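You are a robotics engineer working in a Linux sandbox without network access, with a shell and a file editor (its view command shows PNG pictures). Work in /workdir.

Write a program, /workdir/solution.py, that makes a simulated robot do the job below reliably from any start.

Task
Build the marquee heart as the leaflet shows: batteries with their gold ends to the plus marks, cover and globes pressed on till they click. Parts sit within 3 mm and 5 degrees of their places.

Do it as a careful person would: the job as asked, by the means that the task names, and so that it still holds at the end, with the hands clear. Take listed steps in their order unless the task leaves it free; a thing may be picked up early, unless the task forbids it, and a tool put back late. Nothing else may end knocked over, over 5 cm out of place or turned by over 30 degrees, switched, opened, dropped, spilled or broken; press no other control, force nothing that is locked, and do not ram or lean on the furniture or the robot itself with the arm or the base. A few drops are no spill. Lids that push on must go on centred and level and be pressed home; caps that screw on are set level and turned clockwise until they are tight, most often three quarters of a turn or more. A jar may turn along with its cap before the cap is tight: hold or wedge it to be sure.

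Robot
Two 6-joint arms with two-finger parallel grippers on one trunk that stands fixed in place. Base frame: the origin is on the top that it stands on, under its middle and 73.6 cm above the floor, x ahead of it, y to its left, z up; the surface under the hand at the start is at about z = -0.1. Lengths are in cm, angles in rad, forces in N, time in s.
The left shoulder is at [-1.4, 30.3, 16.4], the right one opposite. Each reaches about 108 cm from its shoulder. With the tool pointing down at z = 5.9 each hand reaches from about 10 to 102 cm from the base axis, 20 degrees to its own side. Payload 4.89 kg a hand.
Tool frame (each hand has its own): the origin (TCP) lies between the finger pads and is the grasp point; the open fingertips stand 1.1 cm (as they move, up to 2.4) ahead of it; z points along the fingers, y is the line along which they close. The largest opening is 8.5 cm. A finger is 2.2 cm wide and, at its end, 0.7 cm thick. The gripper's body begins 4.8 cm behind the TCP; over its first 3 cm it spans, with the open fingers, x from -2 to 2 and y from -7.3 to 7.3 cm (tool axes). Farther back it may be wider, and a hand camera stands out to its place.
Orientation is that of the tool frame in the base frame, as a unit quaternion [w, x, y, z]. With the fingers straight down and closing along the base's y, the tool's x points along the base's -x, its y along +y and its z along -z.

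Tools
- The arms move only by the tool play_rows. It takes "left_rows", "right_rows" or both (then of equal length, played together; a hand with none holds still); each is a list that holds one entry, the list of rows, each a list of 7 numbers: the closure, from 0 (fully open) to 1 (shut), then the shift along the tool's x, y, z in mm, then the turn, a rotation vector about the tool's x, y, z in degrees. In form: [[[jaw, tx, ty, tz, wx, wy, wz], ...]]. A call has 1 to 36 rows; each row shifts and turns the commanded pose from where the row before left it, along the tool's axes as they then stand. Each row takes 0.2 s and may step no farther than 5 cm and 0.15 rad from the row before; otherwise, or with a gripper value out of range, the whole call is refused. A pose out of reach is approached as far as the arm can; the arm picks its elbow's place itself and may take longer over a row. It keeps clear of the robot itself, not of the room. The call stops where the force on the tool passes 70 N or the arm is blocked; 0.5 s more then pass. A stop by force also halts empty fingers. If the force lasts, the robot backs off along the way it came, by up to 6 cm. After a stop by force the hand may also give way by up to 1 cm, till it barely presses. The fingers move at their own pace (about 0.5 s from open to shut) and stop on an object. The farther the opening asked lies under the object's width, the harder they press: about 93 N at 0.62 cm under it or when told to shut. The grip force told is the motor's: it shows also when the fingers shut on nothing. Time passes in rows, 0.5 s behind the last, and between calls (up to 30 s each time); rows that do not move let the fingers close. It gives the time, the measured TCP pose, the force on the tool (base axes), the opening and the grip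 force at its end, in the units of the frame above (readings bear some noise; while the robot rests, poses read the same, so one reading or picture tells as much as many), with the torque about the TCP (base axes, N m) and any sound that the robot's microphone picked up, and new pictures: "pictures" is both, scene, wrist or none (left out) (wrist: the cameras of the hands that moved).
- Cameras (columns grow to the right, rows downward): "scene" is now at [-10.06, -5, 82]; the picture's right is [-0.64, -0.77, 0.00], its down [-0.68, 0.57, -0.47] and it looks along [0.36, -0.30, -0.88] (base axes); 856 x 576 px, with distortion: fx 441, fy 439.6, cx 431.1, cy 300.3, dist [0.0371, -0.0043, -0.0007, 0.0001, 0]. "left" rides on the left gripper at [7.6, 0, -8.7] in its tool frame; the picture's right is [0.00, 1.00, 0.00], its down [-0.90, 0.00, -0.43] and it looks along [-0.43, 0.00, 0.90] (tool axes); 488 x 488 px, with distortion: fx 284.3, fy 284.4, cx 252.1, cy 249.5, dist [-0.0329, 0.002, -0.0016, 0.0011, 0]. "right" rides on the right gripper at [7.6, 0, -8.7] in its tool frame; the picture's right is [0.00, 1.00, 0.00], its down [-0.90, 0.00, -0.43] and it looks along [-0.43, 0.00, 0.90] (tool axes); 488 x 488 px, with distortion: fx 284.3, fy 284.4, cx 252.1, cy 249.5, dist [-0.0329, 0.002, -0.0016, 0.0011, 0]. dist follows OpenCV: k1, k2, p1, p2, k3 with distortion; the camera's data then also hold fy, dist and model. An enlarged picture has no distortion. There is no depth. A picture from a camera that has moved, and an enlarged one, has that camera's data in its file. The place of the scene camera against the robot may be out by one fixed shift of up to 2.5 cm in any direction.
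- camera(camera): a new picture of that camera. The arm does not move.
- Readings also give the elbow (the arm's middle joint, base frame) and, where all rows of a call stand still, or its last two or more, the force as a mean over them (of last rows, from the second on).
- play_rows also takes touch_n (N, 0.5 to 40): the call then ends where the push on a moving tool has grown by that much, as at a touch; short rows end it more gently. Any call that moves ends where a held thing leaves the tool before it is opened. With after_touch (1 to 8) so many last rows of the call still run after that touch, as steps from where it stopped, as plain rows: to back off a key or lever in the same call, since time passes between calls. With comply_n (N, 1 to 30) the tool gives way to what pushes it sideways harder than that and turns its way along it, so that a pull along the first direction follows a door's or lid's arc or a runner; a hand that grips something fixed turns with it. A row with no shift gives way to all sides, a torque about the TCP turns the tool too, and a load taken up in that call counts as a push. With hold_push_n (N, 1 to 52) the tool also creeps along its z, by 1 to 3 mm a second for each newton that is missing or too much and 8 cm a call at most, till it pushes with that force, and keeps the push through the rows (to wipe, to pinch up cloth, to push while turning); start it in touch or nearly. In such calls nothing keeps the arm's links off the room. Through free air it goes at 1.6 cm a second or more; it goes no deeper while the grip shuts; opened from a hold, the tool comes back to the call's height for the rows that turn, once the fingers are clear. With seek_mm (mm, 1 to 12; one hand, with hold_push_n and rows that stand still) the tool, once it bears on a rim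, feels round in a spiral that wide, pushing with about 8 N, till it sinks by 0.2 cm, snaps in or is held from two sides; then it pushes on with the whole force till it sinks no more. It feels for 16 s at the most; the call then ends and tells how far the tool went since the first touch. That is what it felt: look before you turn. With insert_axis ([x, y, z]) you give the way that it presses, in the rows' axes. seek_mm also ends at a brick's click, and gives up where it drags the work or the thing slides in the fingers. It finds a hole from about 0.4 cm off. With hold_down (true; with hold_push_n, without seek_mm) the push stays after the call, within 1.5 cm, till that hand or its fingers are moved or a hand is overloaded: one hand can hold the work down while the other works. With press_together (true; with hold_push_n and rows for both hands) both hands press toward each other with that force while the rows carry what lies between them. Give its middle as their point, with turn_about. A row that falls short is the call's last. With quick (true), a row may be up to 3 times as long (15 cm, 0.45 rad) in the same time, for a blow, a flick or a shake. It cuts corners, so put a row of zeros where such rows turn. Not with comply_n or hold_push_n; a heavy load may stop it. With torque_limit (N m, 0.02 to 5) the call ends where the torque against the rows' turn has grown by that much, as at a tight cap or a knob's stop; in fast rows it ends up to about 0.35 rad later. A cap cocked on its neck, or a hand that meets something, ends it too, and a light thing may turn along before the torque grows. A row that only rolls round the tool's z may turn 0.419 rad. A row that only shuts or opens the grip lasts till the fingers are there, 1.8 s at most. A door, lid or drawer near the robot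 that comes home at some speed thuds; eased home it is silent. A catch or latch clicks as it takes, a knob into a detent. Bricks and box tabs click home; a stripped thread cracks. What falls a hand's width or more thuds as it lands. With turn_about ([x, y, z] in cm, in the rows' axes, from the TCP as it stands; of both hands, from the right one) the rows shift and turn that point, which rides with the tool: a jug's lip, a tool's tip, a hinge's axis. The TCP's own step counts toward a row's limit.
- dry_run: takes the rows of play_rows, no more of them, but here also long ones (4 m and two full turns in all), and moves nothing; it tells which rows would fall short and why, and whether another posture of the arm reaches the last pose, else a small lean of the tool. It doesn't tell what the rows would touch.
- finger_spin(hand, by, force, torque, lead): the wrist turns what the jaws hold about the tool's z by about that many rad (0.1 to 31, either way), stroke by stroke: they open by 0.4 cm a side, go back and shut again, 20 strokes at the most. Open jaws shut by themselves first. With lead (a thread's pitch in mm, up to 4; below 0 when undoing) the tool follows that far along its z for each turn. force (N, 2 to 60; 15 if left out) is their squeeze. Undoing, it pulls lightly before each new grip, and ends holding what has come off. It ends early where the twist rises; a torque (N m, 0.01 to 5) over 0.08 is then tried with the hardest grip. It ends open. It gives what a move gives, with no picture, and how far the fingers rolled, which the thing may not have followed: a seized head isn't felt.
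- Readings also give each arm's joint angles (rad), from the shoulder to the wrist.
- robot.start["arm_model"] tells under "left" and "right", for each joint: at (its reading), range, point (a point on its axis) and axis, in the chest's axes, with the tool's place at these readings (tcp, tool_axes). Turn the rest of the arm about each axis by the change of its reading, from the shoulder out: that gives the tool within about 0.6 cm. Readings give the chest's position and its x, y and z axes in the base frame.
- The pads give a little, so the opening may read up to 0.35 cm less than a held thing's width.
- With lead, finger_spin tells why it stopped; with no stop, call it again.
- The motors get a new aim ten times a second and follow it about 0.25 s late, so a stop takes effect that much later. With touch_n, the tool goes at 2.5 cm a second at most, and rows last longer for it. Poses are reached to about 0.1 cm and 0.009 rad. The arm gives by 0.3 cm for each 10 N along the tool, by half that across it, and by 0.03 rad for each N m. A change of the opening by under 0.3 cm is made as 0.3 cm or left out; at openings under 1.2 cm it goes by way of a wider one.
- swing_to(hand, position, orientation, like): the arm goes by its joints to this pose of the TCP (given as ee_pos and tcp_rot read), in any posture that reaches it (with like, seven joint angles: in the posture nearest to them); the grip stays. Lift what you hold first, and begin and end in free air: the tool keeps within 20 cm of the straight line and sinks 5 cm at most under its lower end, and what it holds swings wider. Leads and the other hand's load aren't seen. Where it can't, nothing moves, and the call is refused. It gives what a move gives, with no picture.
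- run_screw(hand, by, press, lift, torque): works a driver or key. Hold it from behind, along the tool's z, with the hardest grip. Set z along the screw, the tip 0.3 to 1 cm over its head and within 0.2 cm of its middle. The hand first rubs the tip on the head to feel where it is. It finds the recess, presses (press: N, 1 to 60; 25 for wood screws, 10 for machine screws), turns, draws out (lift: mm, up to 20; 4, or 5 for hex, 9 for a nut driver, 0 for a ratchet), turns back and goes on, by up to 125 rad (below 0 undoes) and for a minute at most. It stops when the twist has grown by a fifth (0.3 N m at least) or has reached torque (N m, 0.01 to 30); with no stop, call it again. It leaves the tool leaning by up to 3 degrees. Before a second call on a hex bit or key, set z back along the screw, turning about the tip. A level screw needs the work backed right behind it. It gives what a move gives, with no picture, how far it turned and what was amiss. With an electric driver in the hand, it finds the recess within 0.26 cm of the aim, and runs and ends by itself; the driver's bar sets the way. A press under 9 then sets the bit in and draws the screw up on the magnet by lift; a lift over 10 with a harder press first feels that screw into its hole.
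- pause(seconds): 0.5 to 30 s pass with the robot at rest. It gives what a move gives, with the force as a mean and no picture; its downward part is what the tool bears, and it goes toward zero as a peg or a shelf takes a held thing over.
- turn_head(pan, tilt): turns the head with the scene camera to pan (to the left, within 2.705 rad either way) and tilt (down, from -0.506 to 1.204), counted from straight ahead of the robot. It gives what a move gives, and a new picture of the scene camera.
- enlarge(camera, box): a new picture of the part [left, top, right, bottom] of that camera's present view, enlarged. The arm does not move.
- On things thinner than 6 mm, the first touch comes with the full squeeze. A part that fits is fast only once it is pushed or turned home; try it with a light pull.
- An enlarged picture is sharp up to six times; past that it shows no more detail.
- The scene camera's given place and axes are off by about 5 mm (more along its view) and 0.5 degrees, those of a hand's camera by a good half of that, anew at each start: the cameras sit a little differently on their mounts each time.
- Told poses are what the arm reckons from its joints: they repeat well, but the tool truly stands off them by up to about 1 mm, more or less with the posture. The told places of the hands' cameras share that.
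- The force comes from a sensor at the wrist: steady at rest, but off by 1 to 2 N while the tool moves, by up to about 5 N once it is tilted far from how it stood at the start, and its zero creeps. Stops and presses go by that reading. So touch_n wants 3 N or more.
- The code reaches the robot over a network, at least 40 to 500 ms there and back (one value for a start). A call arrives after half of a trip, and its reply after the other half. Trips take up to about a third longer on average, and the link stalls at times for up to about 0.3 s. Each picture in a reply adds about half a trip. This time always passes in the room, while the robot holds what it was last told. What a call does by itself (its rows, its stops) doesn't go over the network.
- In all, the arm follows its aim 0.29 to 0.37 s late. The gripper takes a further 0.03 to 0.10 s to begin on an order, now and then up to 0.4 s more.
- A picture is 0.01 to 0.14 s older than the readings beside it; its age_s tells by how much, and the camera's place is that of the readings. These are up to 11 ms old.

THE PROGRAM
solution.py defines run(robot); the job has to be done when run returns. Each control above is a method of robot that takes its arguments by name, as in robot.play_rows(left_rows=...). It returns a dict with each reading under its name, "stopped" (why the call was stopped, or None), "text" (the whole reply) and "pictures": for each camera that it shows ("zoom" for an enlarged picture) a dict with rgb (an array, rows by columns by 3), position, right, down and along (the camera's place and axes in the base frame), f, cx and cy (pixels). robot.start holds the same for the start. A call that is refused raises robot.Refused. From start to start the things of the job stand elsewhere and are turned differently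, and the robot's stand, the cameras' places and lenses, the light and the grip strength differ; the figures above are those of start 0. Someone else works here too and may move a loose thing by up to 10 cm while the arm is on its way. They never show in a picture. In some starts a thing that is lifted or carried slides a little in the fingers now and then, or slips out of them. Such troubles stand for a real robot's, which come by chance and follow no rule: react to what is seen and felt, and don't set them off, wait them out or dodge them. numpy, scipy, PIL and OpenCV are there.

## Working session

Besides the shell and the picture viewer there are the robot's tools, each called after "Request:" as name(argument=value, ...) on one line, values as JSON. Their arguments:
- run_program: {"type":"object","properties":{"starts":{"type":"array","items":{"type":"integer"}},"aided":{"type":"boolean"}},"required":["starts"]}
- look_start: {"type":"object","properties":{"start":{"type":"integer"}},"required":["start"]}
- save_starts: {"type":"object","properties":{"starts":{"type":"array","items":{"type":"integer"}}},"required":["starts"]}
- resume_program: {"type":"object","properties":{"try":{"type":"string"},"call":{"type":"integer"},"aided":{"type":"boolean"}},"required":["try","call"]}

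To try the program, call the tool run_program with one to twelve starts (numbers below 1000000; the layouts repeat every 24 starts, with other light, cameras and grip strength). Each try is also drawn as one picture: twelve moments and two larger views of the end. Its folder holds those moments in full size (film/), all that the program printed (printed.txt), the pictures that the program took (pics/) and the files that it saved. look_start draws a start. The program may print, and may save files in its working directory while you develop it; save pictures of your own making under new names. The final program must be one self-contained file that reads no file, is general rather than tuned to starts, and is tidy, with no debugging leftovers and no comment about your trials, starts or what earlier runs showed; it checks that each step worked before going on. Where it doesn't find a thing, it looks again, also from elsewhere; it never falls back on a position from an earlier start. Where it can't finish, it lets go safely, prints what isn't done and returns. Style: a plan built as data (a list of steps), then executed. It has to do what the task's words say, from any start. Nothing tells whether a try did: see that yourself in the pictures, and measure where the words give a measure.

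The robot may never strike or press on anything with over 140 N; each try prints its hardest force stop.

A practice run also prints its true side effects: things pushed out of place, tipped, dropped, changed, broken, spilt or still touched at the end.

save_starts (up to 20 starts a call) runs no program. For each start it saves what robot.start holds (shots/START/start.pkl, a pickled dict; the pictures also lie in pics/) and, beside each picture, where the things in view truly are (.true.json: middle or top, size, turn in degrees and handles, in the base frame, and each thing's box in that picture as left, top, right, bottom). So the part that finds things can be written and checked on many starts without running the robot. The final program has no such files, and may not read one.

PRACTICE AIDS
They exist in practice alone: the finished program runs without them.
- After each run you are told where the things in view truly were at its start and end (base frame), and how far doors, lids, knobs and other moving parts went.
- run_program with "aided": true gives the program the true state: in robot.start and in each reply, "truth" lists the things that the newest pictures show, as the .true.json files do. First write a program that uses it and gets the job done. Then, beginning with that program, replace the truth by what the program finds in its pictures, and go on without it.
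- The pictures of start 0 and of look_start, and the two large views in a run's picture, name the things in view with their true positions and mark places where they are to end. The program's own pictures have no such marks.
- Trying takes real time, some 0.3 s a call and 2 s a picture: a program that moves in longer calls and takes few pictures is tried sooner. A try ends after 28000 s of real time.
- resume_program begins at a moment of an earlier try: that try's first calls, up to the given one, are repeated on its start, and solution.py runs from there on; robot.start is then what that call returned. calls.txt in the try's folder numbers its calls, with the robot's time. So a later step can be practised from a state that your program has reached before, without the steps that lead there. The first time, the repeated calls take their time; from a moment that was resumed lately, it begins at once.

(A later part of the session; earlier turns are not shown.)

```bash
cd /workdir && cat src/40_looking* src/60_plan*
```

```text
# ---------------------------------------------------------------- looking

WORK_AHEAD = 36.0                     # how far ahead of the robot the search for the shell begins
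PARKING_HEIGHT = 38.0
CALIBRATION_LOOKS = ((85, 25, -22), (85, 25, 22), (0, -15, 0), (0, 55, 0), (-85, 25, -22), (-85, 25, 22))
SURVEY = ((0, 32), (3, 0), (4, -22), (4, -42), (-19, -40), (-19, -18))
WIDER_SURVEY = ((-20, 6), (-20, 30), (-38, -46), (-38, -22), (-38, 14), (20, -36), (20, -52), (12, -10),
                (12, 12), (20, 36), (0, 48), (0, 16), (-4, 0), (-6, -16), (-6, -52))


class Lookout:
    """Finds and measures things with the camera of the working hand."""

    def __init__(self, robot):
        self.robot, self.bench = robot, Bench(robot)
        self.hand = self.bench.right

    def park(self, hand, work_y):
        """Takes a hand well to its own side of the work."""
        side = np.sign(hand.linkage.shoulder[1])
        y = side * np.clip(side * work_y + 62, 20, 90)
        x = hand.linkage.shoulder[0] + np.sqrt(max(36 ** 2 - (y - hand.linkage.shoulder[1]) ** 2, 15 ** 2))
        if length(hand.aim[:3, 3] - (x, y, PARKING_HEIGHT)) > 7:
            hand.travel_to_any(pose((x + ahead, y, PARKING_HEIGHT), attitude(0)) for ahead in (0, 6))

    def find_shell(self):
        """Looks along the table, starting where the head looks, till the shell shows."""
        scene, hand = self.robot.start['pictures']['scene'], self.hand
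        gaze = View(scene, camera_pose(scene)).on_level((scene['cx'], scene['cy']), 0)
        for aside, yaw in ((-8, 0), (-24, 0), (10, 0), (-8, -1), (-42, -0.5), (28, 0.5), (46, 0.5)):
            target = (WORK_AHEAD, gaze[1] + aside, 0)
            self.park(self.bench.other(hand), target[1])
            if not hand.travel_to_any(hand.viewpoint(target, 50, yaw + k, 15 * DEG) for k in (0, 0.8, -0.8)):
                continue
            view = hand.picture(target)
            chart = Chart(view, SHELL_RIM + 0.4, 0.45)
            for frame, _ in chart.matches(strokes(RIM_OUTSIDE, step=0.5), np.arange(120) * 3 * DEG, 0.55)[:3]:
                if (view.tone(apply(frame, ring(5)))[1] > RED[0, 1]) == self.bench.is_fitted(FACE):
                    kit, _ = fit_outline([view], self.shell_outline, shifted(frame, -SHELL_RIM * EZ),
                                         (1, 0.6, 0.4), (1, 1, 1, 0.003, 0.003, 0.1))
                    self.bench.kit = self.bench.board = kit
                    return
        raise Setback('the heart shell is nowhere to be seen')

    def find_leaflet(self):
        bench, hand = self.bench, self.hand
        target = apply(bench.kit, (20, 0, 5))
        guesses = [bench.kit @ pose((23.9, y, 12.5), turn(-LEAFLET_SLOPE * EY)) for y in np.arange(-9, 9.1, 1.5)]
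        bench.leaflet = guesses[len(guesses) // 2]
        if hand.travel_to_any(hand.viewpoint(target, 48, 0, lean * DEG, raised=16 * DEG) for lean in (0, 15)):
            view = hand.picture(target)
            fits = [fit_outline([view], lambda eye: LEAFLET_LINES, guess, (1.2, 0.6, 0.3),
                                (0.3, 1, 0.3, 0.01, 0.002, 0.01)) for guess in guesses]
            bench.leaflet = max(fits, key=lambda fit: fit[1])[0]

    def find_plus_marks(self, views):
        """Sees at which end of each battery slot its red plus mark lies."""
        def redness(place):
            return sum(view.tone(apply(self.bench.kit, place + ring(0.15)))[1] for view in views)

        self.bench.plus_marks = [max(at_height(mirrored((x, PLUS_ASIDE)), SHELL_FLOOR), key=redness) for x in SLOTS]

    def shell_outline(self, eye):
        if self.bench.is_fitted(FACE):
            return RIM_LINES[RIM_LINES[:, 6] > 0]
        return RIM_LINES if self.bench.is_fitted(COVER) else open_shell_outline(eye)

    def calibrate(self):
        """Looks at the shell from several sides, to learn its pose and how the camera sits on the hand."""
        bench, hand, views = self.bench, self.hand, []
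        centre = bench.kit[:3, 3]
        outward = heading(centre - hand.linkage.shoulder)
        for yaw, lean, aside in np.array(CALIBRATION_LOOKS) * DEG:
            if hand.travel_to_any(hand.viewpoint(centre, distance, outward + yaw + more * DEG, lean, aside)
                                  for more in (0, 25, -25, 50, -50, 90, -90) for distance in (30, 36)):
                views.append(hand.picture(centre + 3 * EZ, 32))
        if len(views) < 4:
            raise Setback(f'the {hand.name} hand cannot look at the shell')
        before = views[0].frame
        kit, share = fit_outline(views, self.shell_outline, bench.kit, (1, 0.6, 0.4, 0.25, 0.15, 0.15),
                                 (1, 1, 1, 0.002, 0.002, 0.1), calibrate=True)
        if share < 0.6:
            raise Setback('the shell does not fit its pictures')
        bench.kit, bench.board = kit, kit @ inverse(bench.kit) @ bench.board
        hand.correction = hand.correction @ inverse(before) @ views[0].frame
        bare = middles(strokes(heart(6.44, SHELL_RIM))) if bench.is_fitted(FACE) else ring(5.5, SHELL_FLOOR)
        hand.white = np.median([view.tone(apply(kit, bare)) for view in views], 0)
        return views

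    def follow_shell(self, views, lift=0.003):
        """Corrects the shell's pose by these views. Returns whether they show it where it was."""
        kit, share = fit_outline(views, self.shell_outline, self.bench.kit, (0.3, 0.15, 0.15),
                                 (0.3, 0.3, lift, 0.0003, 0.0003, 0.02))
        if share > 0.55:
            self.bench.kit = kit
        return share > 0.55

    def check_shell(self):
        """Measures the shell again; if it is not where it was, looks for it."""
        views, centre = [], apply(self.bench.kit, (0, 0, SHELL_RIM + 2))
        for _ in range(2):
            if self.turn_to(centre, 28, 24, views):
                views.append(self.hand.picture(centre, 28))
        if not self.follow_shell(views, lift=0.1):
            self.find_shell()
            self.calibrate()
        return views

    def take_over(self, hand):
        """Makes this hand the working one, if it can measure the shell."""
        before = self.hand
        self.park(self.bench.other(hand), self.bench.kit[1, 3])
        if hand is before:
            return
        try:
            self.hand = hand
            if hand.white is None:
                self.calibrate()
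            else:
                self.check_shell()
        except Setback:
            self.hand = before
            self.park(hand, self.bench.kit[1, 3])
            raise

    def turn_to(self, target, distance, span, apart=()):
        """Brings the camera where it sees span cm round the target, from another side than these views."""
        bench, hand = self.bench, self.hand
        now = heading(hand.aim[:3, 1]) - np.pi / 2
        ways = sorted(product((0, 45, -45, 90, -90, 135, -135, 180), (25, 0, 48), (-22, 22, 0), (0, 7, 16)),
                      key=lambda way: abs(way[0]) / 60 + abs(way[1] - 25) / 30 + (way[2] == 0) / 4 + way[3] / 7)

        def poses():
            for yaw, lean, aside, more in ways:
                tool = hand.viewpoint(target, distance + more, now + yaw * DEG, lean * DEG, aside * DEG)
                view = hand.view_from(tool)
                if (all(between(view.eye - target, other.eye - target) > 30 * DEG for other in apart)
                        and view.shows(target + ring(0.4 * span)).all() and bench.in_sight(view.eye, target)):
                    yield tool

        return any(hand.travel_to_any(poses(), 2.0, elbowroom) for elbowroom in (2.5, 0.5))

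    def survey(self, spots, missing=None):
        """Looks at each spot of the table, or only till a part of the missing kind shows."""
        bench = self.bench
        for spot in spots:
            target = apply(bench.board, (*spot, 0))
            if self.turn_to(target + 5 * EZ, 27, 28):
                bench.note(bench.sightings(self.hand.picture(target), missing))
            if any(part.kind is missing and bench.doubt(part) < 0.5 for part in bench.loose):
                return

    def find(self, kind):
        """The most promising loose part of a kind; searches the table if none is known."""
        bench = self.bench
        if not any(part.kind is kind and bench.doubt(part) < 2 for part in bench.loose):
            here = apply(inverse(bench.kit), self.hand.aim[:3, 3])[:2]
            self.survey([here, *sorted(SURVEY + WIDER_SURVEY, key=lambda spot: length(spot - here))], kind)
        known = [part for part in bench.loose if part.kind is kind]
        if not known:
            raise Setback(f'no {kind.name} is to be seen')
        return min(known, key=lambda part: bench.doubt(part) + 0.01 * length(part.position - bench.kit[:3, 3]))

    def study(self, part):
        """Measures a loose part from two sides, and notes its neighbours."""
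        bench, hand, kind, views = self.bench, self.hand, part.kind, []
        for _ in range(2):
            if not self.turn_to(part.position, max(20, kind.span + 2), kind.span, views):
                raise Setback(f'the {hand.name} hand cannot look at the {kind.name}')
            if not views:
                seen = bench.sightings(hand.picture(part.position, kind.span + 20))
                same = [other for other in seen if other.kind is kind and other.is_near(part.position)]
                part.frame = same[0].frame if same else part.frame
                bench.loose = [old for old in bench.loose if length(old.position - part.position) > 6]
                bench.note([other for other in seen if other not in same[:1]])
            views.append(hand.picture(part.position, kind.span))
        frame = seek_part(kind, views, part.frame)
        if frame is None:
            raise NotThere(f'no {kind.name} lies where one was seen')
        part.frame, part.measured, part.doubt = frame, True, 0.0
        for mishap in bench.mishaps_with(part):
            mishap.not_there = False
        bench.note([part])

    def inspect(self, step):
        """Measures a part in its seat. Returns its pose, or None if it is not there."""
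        bench, hand, views, wide = self.bench, self.hand, [], []
        seat = bench.kit @ step.seat
        for _ in range(2):
            if not self.turn_to(seat[:3, 3], max(22, step.kind.span + 2), step.kind.span, views):
                raise Setback(f'the {hand.name} hand cannot look at {step.name}')
            views.append(hand.picture(seat[:3, 3], step.kind.span))
            wide.append(hand.picture(bench.kit[:3, 3], 32))
        self.follow_shell(wide)
        frame, share = refit_part(step.kind, views, bench.kit @ step.seat, step.kind.seated_outline)
        there = share > 0.3 and any(has_its_colours(step.kind, view, frame) for view in views)
        return frame if there else None

    def sits(self, step, frame):
        seat = self.bench.kit @ step.seat
        return (frame is not None and length(frame[:3, 3] - seat[:3, 3]) < 0.24
                and step.kind.skew(frame, seat) < 4 * DEG)

    def review(self):
        """Looks over the finished heart, and strikes off each globe that has left its seat."""
        bench, views = self.bench, self.check_shell()
        for step in [step for step in bench.fitted if isinstance(step.kind, Globe)]:
            frame, share = refit_part(step.kind, views, bench.kit @ step.seat, step.kind.seated_outline)
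            if not (share > 0.4 and self.sits(step, frame) or self.sits(step, self.inspect(step))):
                del bench.fitted[step]
        return True

# ---------------------------------------------------------------- the plan

@dataclass(eq=False)
class Step:
    """One part to fit, and its seat in the kit's frame."""
    name: str
    kind: Kind
    seat: np.ndarray


def make_plan(plus_marks):
    """The leaflet's steps, in its order."""
    plan = []
    for n, (x, y, _) in enumerate(plus_marks, 1):
        to_plus = np.sign(y) * EY
        plan.append(Step(f'battery {n}', BATTERY, pose((x, 0, BATTERY_AXIS) - 0.05 * to_plus, swing(EX, to_plus))))
    plan += [Step('the cover', COVER, pose(COVER_TOP * EZ)), Step('the face', FACE, pose(FACE_TOP * EZ))]
    for kind, posts in ((WHITE_GLOBE, WHITE_POSTS), (YELLOW_GLOBE, YELLOW_POSTS)):
        plan += [Step(f'{kind.name} {n}', kind, pose((x, y, GLOBE_MIDDLE))) for n, (x, y) in enumerate(posts, 1)]
    return plan


def execute(builder, plan):
    """Takes the steps in their order, and again those that a last look finds undone. Returns what is left."""
    for _ in range(3):
        if all(step in builder.bench.fitted for step in plan) or not all(builder.do(step) for step in plan):
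            break
        builder.persist('the last look', builder.review)
    return [step.name for step in plan if step not in builder.bench.fitted]


def run(robot):
    builder = Builder(robot)
    left = ['batteries', 'cover', 'face', 'globes']
    if builder.persist('looking round', builder.prepare):
        left = execute(builder, make_plan(builder.bench.plus_marks))
    builder.persist('withdrawing', builder.withdraw)
    print('Not done: ' + ', '.join(left) if left else 'The marquee heart is built.')
```

```bash
cd /workdir && cat src/20_arm*
```

```text
# ---------------------------------------------------------------- the arms

WRIST_OFFSET, UPPER_ARM, FOREARM, WRIST_LINK, TOOL_LENGTH = 13.4, 42.5, 39.2, 10.0, 24.2
ELBOW_FOLDED = 2.775                  # bent farther, the forearm would meet the upper arm
FULL_GAP = 8.5
PAD_HALF_WIDTH = 1.1
STIFFNESS = 32.0                      # N per cm that the arm gives
PLUMB_LEAN = 25.5 * DEG               # the lean at which the hand camera looks straight down
ROW_SHIFT, ROW_TURN = 4.6, 0.14
HEAD_STAND = np.vstack([balls(np.vstack([ring(3.2, z, 12) for z in (0, 2, 4, 5.5)]), 2.0),
                        balls(np.linspace((-8, 0, 9), (5, 0, 9), 8), 3.2),
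                        balls(np.linspace((0, 0, 9), (-14.5, 0, 72), 30), 1.6),
                        balls([(-12, 0, 80)], 11.0)])


def fingertip(gap):
    """How far the fingertips stand ahead of the TCP at this opening."""
    return np.interp(gap, [0, 2, 3.5, 5, 6, 7, 8.5], [2.42, 2.40, 2.29, 2.09, 1.90, 1.64, 1.10])


def gripper_boxes(gap):
    """The gripper as boxes (low and high corners) in tool axes, for one of its mirrored halves."""
    half, tip = gap / 2, fingertip(gap)
    return np.array([
        [(-1.1, half, tip - 4.2), (1.1, half + 0.68, tip)],
        [(-0.9, half, tip - 4.4), (0.9, half + 1.35, tip - 0.7)],
        [(-1.4, half, -4.8), (1.4, half + 2.0, tip - 3.6)],
        [(-1.95, max(half - 0.6, 0), -4.8), (1.95, half + 3.4, tip - 4.4)],
        [(-2.0, 3.0, -10.0), (2.0, 6.3 + 0.13 * gap, -3.8)],
        [(-2.0, 0.0, -10.0), (2.0, 3.0, -4.8)],
        [(-3.8, 0.0, -14.5), (3.8, 4.2, -9.6)],
        [(-5.6, 0.0, -11.9), (-3.0, 1.9, -8.0)],
        [(3.0, 0.0, -12.5), (9.9, 1.7, -8.0)]])


class Linkage:
    """Kinematics and rough shape of one arm. The left arm is the mirror image of the right."""

    def __init__(self, model, chest):
        self.shoulder = np.add(chest, model['point'][0])
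        self.mirror = np.diag([1.0, -np.sign(self.shoulder[1]), 1.0])
        self.limits = np.delete(np.array(model['range']), 2, axis=0)

    @staticmethod
    def _axes(q):
        out, side = level(q[0]), level(q[0] + np.pi / 2)
        upper, fore, link = (out * np.sin(a) + EZ * np.cos(a)
                             for a in (q[1], q[1] + q[2], q[1] + q[2] - q[3] + np.pi / 2))
        along = np.cos(q[4]) * side + np.sin(q[4]) * np.cross(side, link)
        return side, upper, fore, link, along

    def tool(self, q):
        side, upper, fore, link, z = self._axes(q)
        x = -link * np.cos(q[5]) - np.cross(z, link) * np.sin(q[5])
        tcp = (WRIST_OFFSET * side + UPPER_ARM * upper + FOREARM * fore
               + WRIST_LINK * link + TOOL_LENGTH * z)
        return pose(self.shoulder + self.mirror @ tcp,
                    self.mirror @ np.c_[x, np.cross(z, x), z] @ self.mirror)

    def joints(self, tool, slack=0.05):
        """The elbow-up joint angles for a tool pose, or None where it is out of reach."""
        axes = self.mirror @ tool[:3, :3] @ self.mirror
        x, z = axes[:, 0], axes[:, 2]
        wrist = self.mirror @ (tool[:3, 3] - self.shoulder) - TOOL_LENGTH * z
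        radius = np.hypot(*wrist[:2])
        if radius < WRIST_OFFSET + 3:
            return None
        pan = heading(wrist) - np.arcsin(WRIST_OFFSET / radius)
        out, side = level(pan), level(pan + np.pi / 2)
        if abs(z @ side) > 0.94:
            return None
        link = unit(np.cross(z, side))
        reach, rise = (wrist - WRIST_LINK * link) @ out, wrist[2] - WRIST_LINK * link[2]
        cosine = (reach ** 2 + rise ** 2 - UPPER_ARM ** 2 - FOREARM ** 2) / (2 * UPPER_ARM * FOREARM)
        if not -1 < cosine < np.cos(0.3 + slack):
            return None
        elbow = np.arccos(cosine)
        lift = np.arctan2(reach, rise) - np.arctan2(FOREARM * np.sin(elbow), UPPER_ARM + FOREARM * cosine)
        pitch = lift + elbow + np.arctan2(link[2], link @ out)
        q = np.array([pan, lift, elbow, pitch, np.arccos(z @ side),
                      np.arctan2(-x @ np.cross(z, link), -x @ link)])
        inside = (q > self.limits[:, 0] + slack) & (q < self.limits[:, 1] - slack)
        return q if inside.all() else None

    def shape(self, q):
        """Balls that cover the base with the upper arm, the forearm, and the wrist."""
        side, upper, fore, link, z = self._axes(q)
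        elbow = UPPER_ARM * upper
        knuckle = elbow + FOREARM * fore
        wrist = knuckle + WRIST_OFFSET * side + WRIST_LINK * link

        def rods(*items):
            return np.vstack([balls(self.shoulder + np.linspace(a, b, int(length(b - a) / 3) + 2)
                                    @ self.mirror, radius) for a, b, radius in items])

        return (rods((-17 * EZ, -15 * EZ, 7.6), (-12 * EZ, 2 * EZ, 6.3), (0 * side, 16 * side, 6.5),
                     (13.8 * side, elbow + 13.8 * side, 5.4), (elbow, elbow + 14.5 * side, 6.5)),
                rods((elbow + 0.7 * side, knuckle + 0.7 * side, 4.3)),
                rods((knuckle - 2 * side, knuckle + WRIST_OFFSET * side, 4.3),
                     (wrist - 12.5 * link, wrist, 4.3), (wrist - 2.5 * z, wrist + 9 * z, 4.2)))


def ball_gap(a, b):
    if not len(a) or not len(b):
        return np.inf
    return (length(a[:, None, :3] - b[None, :, :3]) - a[:, None, 3] - b[None, :, 3]).min()


def gripper_gap(tool, gap, obstacles):
    """The least distance between the gripper and a set of balls."""
    if not len(obstacles):
        return np.inf
    local = apply(inverse(tool), obstacles[:, :3])
    local[:, 1] = np.abs(local[:, 1])
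    boxes = gripper_boxes(gap)
    outside = np.maximum(boxes[:, 0] - local[:, None], local[:, None] - boxes[:, 1])
    distance = length(np.maximum(outside, 0)) + np.minimum(outside.max(-1), 0)
    return (distance - obstacles[:, 3:]).min()


def gripper_corners(tool, gap):
    boxes = gripper_boxes(gap)
    corners = np.where(grid(*[(0, 1)] * 3) > 0, boxes[:, 1:], boxes[:, :1]).reshape(-1, 3)
    return apply(tool, np.vstack([corners, corners * (1, -1, 1)]))


class Hand:
    """One arm with its gripper and camera."""

    def __init__(self, robot, name, bench):
        self.robot, self.name, self.bench = robot, name, bench
        self.linkage = Linkage(robot.start['arm_model'][name], robot.start['chest position'])
        self.reply = robot.start
        self.aim = self.measured()
        self.opening = FULL_GAP
        self.load = NO_BALLS
        self.clicks = 0
        self.white = None
        self.correction = np.eye(4)
        self.lens = robot.start['pictures'][name]
        self.mount, self.mount_count = inverse(self.aim) @ camera_pose(self.lens), 1

    def ask(self, control, **arguments):
        try:
            return getattr(self.robot, control)(**arguments)
        except self.robot.Refused as refusal:
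            raise Setback(f'{control} was refused: {refusal}') from refusal

    # ---- readings

    def read(self, what):
        return np.array(self.reply[f'{self.name}_{what}'], float)

    def measured(self):
        return pose(self.read('ee_pos'), Rotation.from_quat(np.roll(self.read('tcp_rot'), -1)).as_matrix())

    @property
    def gap(self):
        return float(self.read('finger_gap'))

    @property
    def q(self):
        return np.delete(self.read('joint angles'), 2)

    def outline(self):
        """Balls that cover this whole arm, for the other arm to keep clear of."""
        gripper = balls(apply(self.aim, [(0, 0, -2), (0, 0, -8), (5, 0, -10)]), 7.5)
        return np.vstack([*self.linkage.shape(self.q), gripper])

    # ---- pictures

    def picture(self, target, span=np.inf):
        """A picture from the hand camera, enlarged to span cm around the target."""
        wide = self.view_from(self.aim)
        rows, columns = wide.rgb.shape[:2]
        size = int(np.clip(span * wide.scale(target), columns / 6, min(rows, columns)))
        corner = np.clip(np.round(wide.project(target) - size / 2), 0, (columns - size, rows - size))
        box = [int(v) for v in (*corner, *(corner + size))]
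        data = self.ask('enlarge', camera=self.name, box=box)['pictures']['zoom']
        told = camera_pose(data)
        self.mount_count += 1
        self.mount = blend(self.mount, inverse(self.measured()) @ told, 1 / self.mount_count)
        view = View(data, told @ self.correction)
        view.tool, view.gap, view.white = told @ inverse(self.mount), self.gap, self.white
        if length(view.tool[:3, 3] - self.aim[:3, 3]) < 0.25 and length(self.read('force')) < 6:
            self.aim = view.tool
        return view

    def view_from(self, tool):
        """The hand camera as it would stand at a tool pose."""
        view = View(self.lens, tool @ self.mount @ self.correction)
        view.tool, view.gap = tool, self.gap
        return view

    def viewpoint(self, target, distance, yaw, lean=PLUMB_LEAN, aside=0.0, raised=10 * DEG):
        """The tool pose that shows the target by these angles aside from and above the picture's middle."""
        sight = distance * unit([np.tan(aside), -np.tan(raised), 1])
        return pinned(attitude(yaw, lean), apply(self.mount, sight), target)

    # ---- planning

    def clearance(self, tool, obstacles, gap=None, slack=0.08):
        """Room left at a pose: round the gripper, under it, and round the arm.

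        The gripper counts as it is now, with its load, or else empty at the given gap.
        """
        q = self.linkage.joints(tool, slack)
        if q is None:
            return -np.inf, -np.inf, -np.inf
        load = carried(tool, self.load if gap is None else NO_BALLS)
        gap = max(self.gap, self.opening) if gap is None else gap
        root, forearm, wrist = self.linkage.shape(q)
        near = obstacles[length(obstacles[:, :3] - apply(tool, (0, 0, -5))) - obstacles[:, 3] < 22]
        around = min(gripper_gap(tool, gap, near), ball_gap(load, near))
        lowest = np.vstack([gripper_corners(tool, gap), load[:, :3] - load[:, 3:] * EZ])
        under = (lowest[:, 2] - self.bench.floor(lowest)).min()
        links = np.vstack([root[root[:, 2] > 22], forearm, wrist])
        tall = obstacles[obstacles[:, 2] + obstacles[:, 3] > links[:, 2].min() - 10]
        arm = min(ball_gap(links, tall) - 3.3, wrist[:, 2].min() - 10.5, ball_gap(wrist, root) - 2.5,
                  gripper_gap(tool, gap, root) - 1.8, gripper_gap(tool, gap, forearm),
                  gripper_gap(tool, gap, HEAD_STAND) - 1.0, ball_gap(load, root), 35 * (ELBOW_FOLDED - q[2]))
        return around, under, arm

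    def elbowroom(self, tool):
        """Room left between the arm and the robot's own parts."""
        return self.clearance(tool, HEAD_STAND, 2.0)[2]

    def _crossing(self, start, end, style, roll):
        """Poses from start to end, or None. The joints turn evenly, the last one within this part of the way."""
        q0, q1 = self.linkage.joints(start, -0.02), self.linkage.joints(end, 0.0)
        if q0 is None or q1 is None:
            return None
        a, b = start[:3, 3] - self.linkage.shoulder, end[:3, 3] - self.linkage.shoulder

        def at(share):
            tool = self.linkage.tool(q0 + np.append([share] * 5, np.interp(share, roll, (0, 1))) * (q1 - q0))
            line = a + share * (b - a)
            if style == 'arc':
                radius = (1 - share) * np.hypot(*a[:2]) + share * np.hypot(*b[:2])
                line[:2] = radius * level(heading(a) + share * (heading(b) - heading(a)))[:2]
            return tool if style == 'joints' else pose(self.linkage.shoulder + line, tool[:3, :3])

        count = int(max(length(b - a) / 3.8, np.abs(q1 - q0).max() / 0.13)) + 1
        return [at(k / count) for k in range(1, count)] + [end]

    def allowed(self, path):
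        """Asks the robot whether it would follow the path to its end."""
        path = spaced(self.aim, path, 50.0, 1.0)
        path = path[::-(len(path) // 36 + 1)][::-1]
        return not path or 'in reach' in self.ask('dry_run', **self._rows([self.aim, *path]))['text']

    def route(self, end):
        """A clear way from here to the pose, as a list of poses, or None."""
        obstacles = self.bench.obstacles(self)
        ends = [(tool[:3, 3], np.array(self.clearance(tool, obstacles, slack=-0.02))) for tool in (self.aim, end)]
        if any(room.min() == -np.inf for _, room in ends):
            return None
        wanted = np.array([1.8, 2.0, 0.5])

        def clear(path):
            before, tight = self.linkage.joints(self.aim, -0.02), False
            for tool in spaced(self.aim, path, 2.0, 0.12):
                need = np.min([wanted] + [room - 0.25 + 0.15 * length(tool[:3, 3] - at) for at, room in ends], 0)
                q = self.linkage.joints(tool, 0.0)
                if q is None or np.abs(q - before).max() > 0.6:
                    return False
                room = np.array(self.clearance(tool, obstacles, slack=0.0))
                if (room < need).any():
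                    return False
                before, tight = q, tight or room[2] < 4.5
            return not tight or self.allowed(path)

        def lifted(tool, height, away):
            """The pose, raised to this height and drawn away from the arm's own base."""
            out = self.linkage.mirror @ level(self.linkage.joints(tool, -0.02)[0])
            radius = length((tool[:3, 3] - self.linkage.shoulder)[:2])
            return shifted(tool, (height - tool[2, 3]) * EZ + 1.5 * max(away - radius, 0) * out)

        top = max(self.aim[2, 3], end[2, 3])
        for roll, away, rise in (*product([(0, 1)], [22], (None, 0, 4, 9, 16, 26)),
                                 *product([(0.6, 1), (0, 0.4), (0.35, 0.65)], [22], (None, 9)),
                                 *product([(0, 1)], (27, 32), (2, 5, 11))):
            start, stop = (tool if rise is None else lifted(tool, top + rise, away) for tool in (self.aim, end))
            for style in ('line', 'arc', 'joints'):
                crossing = self._crossing(start, stop, style, roll)
                if crossing is not None and clear([start, *crossing, end]):
                    return [start, *crossing, end]
        return None

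    # ---- moving

    def _rows(self, poses):
        closure = 1 - self.opening / FULL_GAP
        steps = [inverse(a) @ b for a, b in zip(poses, poses[1:])]
        rows = [[closure, *(10 * s[:3, 3]).tolist(), *(turn_vector(s[:3, :3]) / DEG).tolist()] for s in steps]
        return {f'{self.name}_rows': [rows]}

    def _send(self, poses, **options):
        self.reply = self.ask('play_rows', **self._rows(poses), **options)
        self.clicks += sum(line.startswith('heard') and ('snap' in line or 'click' in line)
                           for line in self.reply['text'].splitlines())

    def _is_at(self, tool, within):
        lag = inverse(self.measured()) @ tool
        give = 1.5 * length(self.read('force')) / STIFFNESS
        return length(lag[:3, 3]) < within + give and length(turn_vector(lag[:3, :3])) < 0.1

    def _play(self, poses, **options):
        """Plays one row per pose. Returns whether an asked-for touch ended it."""
        for first in range(0, len(poses), 36):
            part = [self.aim, *poses[first:first + 36]]
            self._send(part, **options)
            if not self.reply['stopped'] and not self._is_at(part[-1], 0.25):
                self._send(part[-1:] * 4)
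            now, stopped = self.measured(), self.reply['stopped']
            if stopped and 'as much as was asked' in stopped:
                line = spaced(part[0], part[1:], 0.02, 0.01)
                self.aim = min([part[0], *line], key=lambda tool: length(tool[:3, 3] - now[:3, 3]))
                return True
            if stopped or not self._is_at(part[-1], 0.5):
                self.aim = now
                raise Setback(f'the {self.name} arm stopped short: {stopped or "out of reach"}')
            self.aim = part[-1]
        return False

    def slide(self, *poses, step=ROW_SHIFT, **options):
        """Moves straight through the poses, by at most step cm a row."""
        return self._play(spaced(self.aim, poses, step, ROW_TURN) or [self.aim], **options)

    def travel(self, path):
        self.slide(*path)
        self.aim = blend(self.aim, self.measured(), 0.5)

    def travel_to_any(self, poses, margin=1.5, elbowroom=0.5):
        """Goes to the first of the poses that is clear and has a clear way to it."""
        obstacles = self.bench.obstacles(self)

        def is_clear(tool):
            around, under, arm = self.clearance(tool, obstacles)
            return min(around, under) > margin and arm > elbowroom

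        for tool in islice(filter(is_clear, poses), 8):
            path = self.route(tool)
            if path is not None:
                self.travel(path)
                return True
        return False

    def rise(self, height):
        if self.aim[2, 3] < height - 0.5:
            self.slide(shifted(self.aim, (height - self.aim[2, 3]) * EZ), step=2.5)

    def jaws(self, opening):
        self.opening = float(np.clip(opening, 0, FULL_GAP))
        self._play([self.aim])


def spaced(start, poses, shift, angle):
    """The path through the poses, cut into steps no longer than shift and angle."""
    result = []
    for end in poses:
        step = inverse(start) @ end
        size = max(length(step[:3, 3]) / shift, length(turn_vector(step[:3, :3])) / angle)
        if size > 1e-4:
            count = int(np.ceil(size))
            result += [blend(start, end, k / count) for k in range(1, count + 1)]
            start = end
    return result
```

```bash
cd /workdir && cat src/25_kit* src/30_bench*
```

```text
# ---------------------------------------------------------------- the kit

def mirrored(*points):
    return np.array(sorted({(x, side * y) for x, y in points for side in (1, -1)}), float)


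def at_height(points, z):
    return np.c_[np.asarray(points, float)[:, :2], np.full(len(points), z)]


def rectangle(x, y, z=0.0):
    return at_height([(x, -y), (x, y), (-x, y), (-x, -y)], z)


def heart(radius, z):
    """The heart whose lobes have this radius; all such hearts run parallel."""
    lobe, flank = np.array([3.49, 5.392]), 134.25 * DEG
    angles = np.linspace(-np.arcsin(lobe[1] / radius), flank, 40)
    arc = lobe + radius * np.c_[np.cos(angles), np.sin(angles)]
    tip = (arc[-1] @ level(flank)[:2] / np.cos(flank), 0)
    return at_height(np.vstack([arc, tip, (arc * (1, -1))[:0:-1]]), z)


def depth_in(polygon, points):
    """How far inside the polygon each of the flat points lies."""
    polygon = np.ascontiguousarray(polygon[:, :2], np.float32)
    return np.array([cv2.pointPolygonTest(polygon, (float(p[0]), float(p[1])), True) for p in points])


SHELL_FLOOR, SHELL_RIM, BOX_TOP, BOARD_THICKNESS = 0.42, 4.39, 2.33, 0.9
RIM_OUTSIDE, RIM_INSIDE = heart(6.613, SHELL_RIM), heart(6.272, SHELL_RIM)
RIM_LINES = np.vstack([strokes(RIM_OUTSIDE, 0, 0.6), strokes(RIM_INSIDE, -1, 0.6)])
RIM_LINES[:len(RIM_LINES) // 2, 6] = 1
BATTERY_AXIS, COVER_TOP, FACE_TOP, GLOBE_MIDDLE = 1.46, 2.65, 3.86, 5.43
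SLOTS, PLUS_ASIDE = (-1.15, 1.15), 4.095
WHITE_POSTS = mirrored((4.85, 0), (5.19, 9.35), (-3.97, 4.01))
YELLOW_POSTS = mirrored((7.75, 4.74), (0.05, 8.04), (-8.0, 0))
POSTS = np.vstack([WHITE_POSTS, YELLOW_POSTS])

# Colours as the least and the most of each tone, counted from the shell's white.
WHITE = np.array([(-0.8, -0.09, -0.08), (0.9, 0.05, 0.07)])
YELLOW = np.array([(-1.4, 0.02, 0.37), (0.6, 0.24, 1.3)])
GOLD = np.array([(-1.4, 0.03, 0.15), (0.6, 0.4, 1.3)])
BLACK = np.array([(-2.5, -0.17, -0.17), (-0.4, 0.05, 0.07)])
GREY = np.array([(-1.0, -0.14, -0.15), (0.4, 0.02, 0.0)])
RED = np.array([(-1.8, 0.35, -0.5), (0.3, 1.5, 0.3)])


def is_coloured(view, points, colour):
    tone = view.tone(points) - view.white
    return bool(((tone > colour[0]) & (tone < colour[1])).all())


def open_shell_outline(eye):
    """The rim, and the outer edges of the battery box's end walls."""
    lines = [RIM_LINES]
    for side in (1, -1):
        z = BOX_TOP if side * eye[1] < 2.968 else SHELL_FLOOR
        lines.append(strokes(at_height(side * np.array([(2, 2.968), (-2, 2.968)]), z), -1, 0.5, closed=False))
    return np.vstack(lines)


@dataclass
class Pinch:
    """A way to take a part between the fingers, with the lean that suits it best."""
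    middle: np.ndarray
    across: np.ndarray
    width: float
    approach: np.ndarray
    cost: float = 0.0
    lean: float = 0.0


class Kind:
    """What is known of one kind of part.

    plan, yaws, cell and patches tell how it looks from above, and rest how high its frame lies
    then. span is the width of a close picture of it, and steady how little it moves if nothing
    happens to it. body covers it with balls, and foot holds the points that it can rest on.
    The fingertips go down to grip_depth under the middle of a pinch (leaning, to corner_depth), and
    may stand askew to it by one of skews (degrees). It is lowered into its seat from entry cm above,
    and has found the way in once it is less than caught cm above.
    """
    cell, clicks, symmetry, skews = 0.15, True, 1, (0,)
    steady = np.repeat([0.025, 0.008], 3)

    def seated_outline(self, eye):
        return self.outline(eye)

    def guesses(self, views, frame):
        """Poses to start a fit from, given a frame found from above."""
        return [shifted(frame, z * EZ) for z in (0, 0.7, -0.7)]

    def seatings(self, seat, held=None):
        """The poses, all alike, in which it can take its seat when it is held so."""
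        return [seat @ pose(rotation=turn(k * 2 * np.pi / self.symmetry * EZ)) for k in range(self.symmetry)]

    def skew(self, frame, seat):
        return min(length(turn_vector(frame[:3, :3].T @ alike[:3, :3])) for alike in self.seatings(seat))

    def unrest(self, rotation):
        """How far it is from a stable and handy way of lying."""
        return between(rotation[:, 2], EZ)


class Globe(Kind):
    """A ball with a neck. Its frame lies in the ball's middle; the neck points along -z."""
    radius, neck_radius, neck_end, hole_radius = 1.05, 0.7, 1.55, 0.375
    rest, span, grip_depth, corner_depth, entry, caught = 1.05, 6.0, 0.85, 0.85, 2.0, 0.5
    symmetry = 24
    plan, yaws = strokes(ring(1.08, 0, 40)), (0.0,)
    steady = np.repeat([0.04, 0.1], 3)
    body = np.array([(0, 0, 0, 1.05), (0, 0, -1.0, 0.8)])
    foot = np.vstack([radius * all_round(200), ring(neck_radius, -neck_end)])

    def __init__(self, name, colour):
        self.name = name
        self.patches = [(ring(0.55, 0, 12), colour)]

    def limb(self, eye):
        near = self.radius ** 2 / length(eye)
        return ring(np.sqrt(self.radius ** 2 - near ** 2), near, 36) @ swing(EZ, unit(eye)).T

    def outline(self, eye):
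        limb = self.limb(eye)
        neck = silhouette(np.vstack([ring(self.neck_radius, z) for z in (-0.75, -self.neck_end)]), eye)
        lines = []
        for own, other in ((limb, neck), (neck, limb)):
            cut = strokes(own, step=0.15)
            lines.append(cut[depth_in(flattened(other, eye), flattened(middles(cut), eye)) < -0.05])
        if unit(eye + self.neck_end * EZ)[2] < -0.35:
            lines.append(strokes(ring(self.hole_radius, -self.neck_end, 16)[::-1], -1))
        return np.vstack(lines)

    def guesses(self, views, frame):
        ball, _ = fit_outline(views, lambda eye: strokes(self.limb(eye)), frame, (0.5, 0.3, 0.15))
        frames = [pose(ball[:3, 3], swing(EZ, axis)) for axis in all_round(120)]
        return sorted(frames, key=lambda frame: -contrast(self, views, frame))[:4]

    def pinches(self, frame):
        """The fingers lean along the neck, so that it can be turned to point down."""
        axis = frame[:3, 2]
        for k in range(24):
            across = level(heading(axis) + k * 15 * DEG)
            neck = abs(across @ axis) * self.neck_end + length(np.cross(across, axis)) * self.neck_radius
            lean = np.arctan2(axis @ np.cross(across, EZ), axis[2]) % (2 * np.pi)
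            lean = min(lean, 50 * DEG) if lean < 200 * DEG else 0.0
            left = between(-axis, turn(lean * across) @ -EZ)
            half = max(self.radius, neck)
            yield Pinch(frame[:3, 3], across, 2 * half, -EZ, left + 2 * (half - self.radius), lean)

    def skew(self, frame, seat):
        """On its post it can only lean about the mouth of its neck, and that shifts the ball."""
        return max(length((frame - seat)[:2, 3]) - 0.05, 0) / self.neck_end

    def unrest(self, rotation):
        tilt = between(rotation[:, 2], EZ)
        return min(2 * tilt, abs(tilt - np.pi / 2) + 4 * DEG)


class Battery(Kind):
    """Its frame lies in its middle, with x toward the gold end."""
    name = 'battery'
    radius, half, band = 0.715, 2.405, 0.79
    rest, span, grip_depth, corner_depth, entry, caught = 0.72, 9.0, 0.46, 0.57, 2.5, 0.85
    skews = (0, 22, -22, 42, -42)
    plan, yaws = strokes(rectangle(2.42, 0.74), step=0.15), np.arange(24) * 7.5 * DEG
    patches = [(grid((1.2, 1.6, 2), (-0.4, 0, 0.4), [0]), GOLD), (grid((0, -1, -2), (-0.4, 0, 0.4), [0]), BLACK)]
    body = balls(np.linspace(-1.85 * EX, 1.85 * EX, 9), radius)
    girth = np.roll(ring(radius, 0, 32), 1, axis=1)
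    foot = np.vstack([girth - half * EX, girth + half * EX])

    def outline(self, eye):
        band = strokes(self.girth + self.band * EX)
        return np.vstack([strokes(silhouette(self.foot, eye), step=0.2),
                          band[unit(middles(band)[:, 1:]) @ unit(eye)[1:] > 0.4]])

    def guesses(self, views, frame):
        return [nudged(frame, (0, 0, 0, 0, tilt * DEG, 0)) for tilt in (0, 18, -18)]

    def pinches(self, frame):
        axis = frame[:3, 0]
        across = unit(np.cross(EZ, axis))
        for side in (1, -1):
            for along in (0, 1.2, -1.2):
                yield Pinch(frame[:3, 3] + along * axis, side * across, 2 * self.radius,
                            np.cross(across, axis), 0.4 * abs(along))
            yield Pinch(frame[:3, 3], side * unit(axis * (1, 1, 0)), 2 * self.half + 0.2, -EZ, 1.2)

    def seatings(self, seat, held):
        upright = np.arctan2(-held[2, 1], -held[2, 2])
        return [nudged(seat, (0, 0, 0, upright + roll * DEG, 0, 0)) for roll in (0, 3.5, -3.5, 7, -7)]

    def skew(self, frame, seat):
        return between(frame[:3, 0], seat[:3, 0])

    def unrest(self, rotation):
        return abs(np.arcsin(rotation[2, 0]))


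class Cover(Kind):
    """Its frame lies in the middle of its top, with y along its length."""
    name = 'cover'
    half = np.array([2.59, 3.25])
    rest, span, grip_depth, corner_depth, entry, caught = 0.95, 11.0, 0.3, 0.38, 1.8, 0.38
    symmetry, skews = 2, (0, 20, -20)
    plan, yaws = strokes(rectangle(*half), step=0.15), np.arange(36) * 5 * DEG
    patches = [(grid((-1.8, 0, 1.8), [y], [0]), GREY) for y in (-2.4, 2.4)]
    body = balls(grid(np.linspace(-2.15, 2.15, 6), np.linspace(-2.8, 2.8, 7), [-0.5]), 0.5)
    foot = np.vstack([rectangle(*half), rectangle(*half, -0.94)])

    def outline(self, eye):
        hull, top = silhouette(self.foot, eye), strokes(rectangle(*self.half))
        return np.vstack([strokes(hull), top[depth_in(flattened(hull, eye), flattened(middles(top), eye)) > 0.25]])

    def pinches(self, frame):
        for side, k, along in product((1, -1), (1, 0), (0, 1.3, -1.3)):
            middle = apply(frame, -0.38 * EZ) + along * frame[:3, 1 - k]
            yield Pinch(middle, side * frame[:3, k], 2 * self.half[k], -frame[:3, 2], 0.3 * (1 - k + abs(along)))


class Face(Kind):
    """Its frame lies on its top, under the rose by which it is gripped."""
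    name = 'face'
    rose_width = 3.0
    rest, span, grip_depth, corner_depth, entry, caught = 1.0, 29.0, 1.0, 1.0, 2.2, 0.2
    cell, clicks = 0.45, False
    foot = heart(6.175, 0)
    plan, yaws = strokes(foot, step=0.5), np.arange(90) * 4 * DEG
    patches = [(ring(2, 0, 12) + (x, y, 0), RED) for x, y in ((-5, 0), (3, 6), (3, -6))]
    holes = np.vstack([strokes(ring(0.41, 0, 10) + (x, y, 0)) for x, y in POSTS])
    body = np.vstack([balls(middles(strokes(heart(5.9, -0.2), step=0.4))[::4], 0.3),
                      balls(ring(0.8, 1.2, 8), 1.1)])

    def outline(self, eye):
        return np.vstack([self.plan, self.holes])

    def seated_outline(self, eye):
        edge = middles(self.plan)
        at_rim = edge + (eye - edge) * (SHELL_RIM - FACE_TOP) / eye[2]
        return np.vstack([self.plan[depth_in(RIM_INSIDE, at_rim) > 0.05], self.holes])

    def pinches(self, frame):
        for k in range(12):
            yield Pinch(apply(frame, 1.3 * EZ), frame[:3, :3] @ level(k * 30 * DEG), self.rose_width, -frame[:3, 2])


WHITE_GLOBE, YELLOW_GLOBE = Globe('white globe', WHITE), Globe('yellow globe', YELLOW)
BATTERY, COVER, FACE = Battery(), Cover(), Face()
KINDS = (FACE, COVER, BATTERY, WHITE_GLOBE, YELLOW_GLOBE)


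def contrast(kind, views, frame):
    return np.mean([edge_score(view, frame, kind.outline(apply(inverse(frame), view.eye))) for view in views])


def fit_part(kind, views, guesses):
    """The pose in which a part fits the views best, and the share of its outline that was found."""
    reaches = kind.span * np.array([0.06, 0.04, 0.02, 0.012, 0.012])
    return max((fit_outline(views, kind.outline, guess, reaches) for guess in guesses),
               key=lambda fit: fit[1] + contrast(kind, views, fit[0]))


def seek_part(kind, views, sighted):
    """The pose of a part that was only sighted, or None. After a poor fit it starts again from all round."""
    frame, share = fit_part(kind, views, kind.guesses(views, sighted))
    if share < 0.85:
        others = [guess for by in ring(0.7, 0, 6) for guess in kind.guesses(views, shifted(sighted, by))[:2]]
        frame, share = fit_part(kind, views, [frame, *others])
    there = share + contrast(kind, views, frame) > 1.05 and any(has_its_colours(kind, view, frame) for view in views)
    return frame if there else None


def refit_part(kind, views, expected, outline=None):
    """As fit_part, for a part whose pose is known. In a single view it moves no more than it has to."""
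    least = np.repeat([0.5 if len(views) > 1 else 0.0, 0.0], 3)
    fits = [fit_outline(views, outline or kind.outline, expected, reaches, np.maximum(freedom * kind.steady, least))
            for freedom, reaches in ((1, (0.15, 0.15)), (4, (0.3, 0.15, 0.15)), (14, (0.6, 0.4, 0.2, 0.15)))]
    return next(fit for fit in fits if fit[1] > max(share for _, share in fits) - 0.12)


def has_its_colours(kind, view, frame):
    return all(is_coloured(view, apply(frame, points), colour) for points, colour in kind.patches)

# ---------------------------------------------------------------- the workplace

def edge_of(half, z):
    """Balls along the upper edge of a slab."""
    return balls(middles(strokes(rectangle(*(half - 0.2), z - 0.2), step=0.5)), 0.35)


BOARD_MIDDLE, BOARD_HALF = np.array([-1.0, 0, 0]), np.array([16.0, 42.0])
TABLE_MIDDLE, TABLE_HALF = np.array([-11.0, 0, 0]), np.array([45.0, 59.0])
PLATE_HALF = np.array([10.0, 10.0])   # each arm stands on a plate, whose top is the base frame's z = 0
SHELL_BODY = np.vstack(
    [balls(middles(strokes(heart(6.44, z), step=0.4))[::2], 0.3) for z in (0.6, 1.5, 2.4, 3.3)]
    + [balls(middles(strokes(heart(6.44, SHELL_RIM - 0.17), step=0.3)), 0.28)]
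    + [balls(at_height(POSTS, z), r) for z, r in ((1, 0.65), (1.9, 0.65), (2.8, 0.65), (3.9, 0.3), (4.5, 0.3))]
    + [balls(grid(np.linspace(-2.1, 2.1, 9), (-2.78, 2.78), (1.4, BOX_TOP - 0.2)), 0.2),
       balls(grid(np.linspace(-2.1, 2.1, 9), (-1.6, 1.6), [1.05]), 0.2)])
BOARD_BODY = np.vstack([
    balls(grid((1, 8), -17.5 - 5.2 * np.arange(5), [0.33]), 0.4),                            # pegs for the globes
    balls(grid((-6.55, -8.45, -11.55, -13.45), (-17.55, -17.85, -21.15, -21.45), (0.3, 0.62)), 0.28),   # cradles
    balls(at_height(mirrored((3.5, 12.6), (-6.5, 5.8), (10.7, 5.4)), 0.7), 0.6),             # pegs round the shell
    balls(grid(np.linspace(-3.3, 5.5, 10), (25.3, 34.7), [0.4]), 0.5),                       # rails for the face
    carried(pose(BOARD_MIDDLE), edge_of(BOARD_HALF, 0))])
PLATE_BODY = edge_of(PLATE_HALF, 0)
WALLS = balls(np.vstack([grid([40], np.arange(-72, 97, 8), np.arange(0, 72, 8)),
                         grid(np.arange(-16, 40, 8), [103], np.arange(0, 72, 8))]), 6.0)
LEAFLET_SLOPE, LEAFLET_HALF = 60 * DEG, np.array([14.9, 21.0])
LEAFLET_LINES = strokes(rectangle(*LEAFLET_HALF), step=1.0)
LEAFLET_BODY = np.vstack([balls(grid(np.linspace(-13.4, 14, 16), np.linspace(-20.2, 20.2, 22), [-0.8]), 1.1),
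                          balls(grid(np.linspace(-2, 10, 4), (-18.5, 18.5), (-4, -8)), 2.8)])


def beyond(middle, half, points):
    """How far the points lie outside a level rectangle."""
    return (np.abs(points - middle)[..., :2] - half).max(-1)


@dataclass(eq=False)
class Part:
    kind: Kind
    frame: np.ndarray
    measured: bool = False
    doubt: float = 0.0

    @property
    def position(self):
        return self.frame[:3, 3]

    @property
    def body(self):
        return carried(self.frame, self.kind.body) + (0, 0, 0, 0 if self.measured else 0.25)

    def is_near(self, point):
        return length(self.position - point) < self.kind.span / 4

    def hides(self, point, eye):
        """Whether some of this part lies on the line of sight through the point."""
        body = carried(self.frame, self.kind.body)
        return bool((length(np.cross(body[:, :3] - eye, unit(point - eye))) < body[:, 3] + 0.1).any())


@dataclass
class Mishap:
    """A failure to fetch a part."""
    hand: Hand
    kind: Kind
    place: np.ndarray
    not_there: bool


class Bench:
    """What the robot knows of its workplace.

    The shell can shift a little between its pegs: kit follows the shell, and board stays where kit began.
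    """

    def __init__(self, robot):
        self.left, self.right = self.hands = [Hand(robot, name, self) for name in ('left', 'right')]
        self.kit = self.board = self.leaflet = None
        self.plus_marks, self.loose, self.fitted, self.mishaps = [], [], {}, []

    def other(self, hand):
        return self.left if hand is self.right else self.right

    def is_fitted(self, kind):
        return any(part.kind is kind for part in self.fitted.values())

    def off_board(self, points):
        return beyond(BOARD_MIDDLE, BOARD_HALF, apply(inverse(self.board), points))

    def floor(self, points):
        """The height of what lies under each point: table, board, shell, face or an arm's base plate."""
        points = np.atleast_2d(points)
        if self.kit is None:
            return np.full(len(points), 15.0)
        z = self.board[2, 3] - BOARD_THICKNESS * (self.off_board(points) > 0.15)
        for hand in self.hands:
            z = np.where(beyond(hand.linkage.shoulder, PLATE_HALF, points) < 0.15, np.maximum(z, 0), z)
        local = apply(inverse(self.kit), points)
        near = np.flatnonzero(length(local[:, :2]) < 13.5)
        inside = near[depth_in(RIM_INSIDE, local[near]) > 0]
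        z[inside] = points[inside, 2] - local[inside, 2] + (FACE_TOP if self.is_fitted(FACE) else SHELL_FLOOR)
        return z

    def furniture(self):
        """Balls that cover all that stands fast."""
        if self.kit is None:
            return HEAD_STAND
        plates = [pose(hand.linkage.shoulder * (1, 1, 0)) for hand in self.hands]
        return np.vstack([HEAD_STAND, carried(self.kit, SHELL_BODY), carried(self.board, BOARD_BODY),
                          carried(self.board, WALLS), carried(self.leaflet, LEAFLET_BODY),
                          *(carried(plate, PLATE_BODY) for plate in plates),
                          *(part.body for part in self.fitted.values() if part.kind is not BATTERY)])

    def clutter(self, but=None):
        return np.vstack([NO_BALLS] + [part.body for part in self.loose if part is not but])

    def obstacles(self, hand):
        return np.vstack([self.furniture(), self.other(hand).outline(), self.clutter()])

    def in_sight(self, eye, target):
        """Whether nothing that stands fast, and neither arm's base, hides the target."""
        bases = [balls(np.linspace(hand.linkage.shoulder * (1, 1, 0), hand.linkage.shoulder + 4 * EZ, 6), 7.0)
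                 for hand in self.hands]
        line = target + np.arange(1.8, length(eye - target), 0.8)[:, None] * unit(eye - target)
        return ball_gap(balls(line, 0.7), np.vstack([self.furniture(), *bases])) > 0

    def on_leaflet(self, eye, point):
        sheet = np.append(LEAFLET_HALF, 0.1)
        eye, point = apply(inverse(self.leaflet), [eye, point])
        return bool(behind_box(eye, point + 0.04 * (point - eye), -sheet, sheet))

    def before_open_shell(self, eye, point):
        eye, point = apply(inverse(self.kit), [eye, point])
        line = [eye + (point - eye) * (z - eye[2]) / (point[2] - eye[2]) for z in (point[2], SHELL_RIM)]
        return not self.is_fitted(FACE) and depth_in(RIM_OUTSIDE, line).max() > -0.5

    def sightings(self, view, missing=None):
        """The loose parts that a view shows. A kind that is missing is looked for more eagerly."""
        found, charts = [], {}
        for kind, z in product(KINDS, (0.7, FACE_TOP + 1) if self.is_fitted(FACE) else (0.7,)):
            charts[z, kind.cell] = charts.get((z, kind.cell)) or Chart(view, self.kit[2, 3] + z, kind.cell)
            for frame, score in charts[z, kind.cell].matches(kind.plan, kind.yaws, 0.33 if kind is missing else 0.48):
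                if kind is BATTERY and not has_its_colours(kind, view, frame):
                    frame = nudged(frame, (0, 0, 0, 0, 0, np.pi))
                if not view.shows(frame[:3, 3], 6) or not has_its_colours(kind, view, frame):
                    continue
                height = self.floor(frame[:3, 3])[0] + kind.rest
                position = view.on_level(view.project(frame[:3, 3]), height)
                if (abs(height - frame[2, 3]) < 2
                        and beyond(TABLE_MIDDLE, TABLE_HALF, apply(inverse(self.board), position)) < 0
                        and not self.on_leaflet(view.eye, position)
                        and (kind is missing or not self.before_open_shell(view.eye, position))
                        and not any(other.hides(position, view.eye) for other in (*found, *self.fitted.values()))):
                    on_fixture = kind is not FACE and ball_gap(balls(position, 0.2), self.furniture()) < 0
                    doubt = 5 * max(0.7 - score, 0) + 1.5 * on_fixture + 0.015 * max(self.off_board(position), 0)
                    found.append(Part(kind, pose(position, frame[:3, :3]), doubt=doubt))
        return found

    def note(self, parts):
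        """Adds sightings to the loose parts; one that lies where a like part is known is that part."""
        for part in parts:
            for old in self.loose[:]:
                if old.kind is part.kind and old not in parts and old.is_near(part.position):
                    self.loose.remove(old)
                    part.doubt = min(part.doubt, old.doubt)
            self.loose.append(part)

    def mishaps_with(self, part):
        return [mishap for mishap in self.mishaps if mishap.kind is part.kind and part.is_near(mishap.place)]

    def doubt(self, part):
        """What speaks against going for a part: a poor sighting, and failures at its place."""
        return part.doubt + sum(2.5 if mishap.not_there else 0.4 for mishap in self.mishaps_with(part))
```

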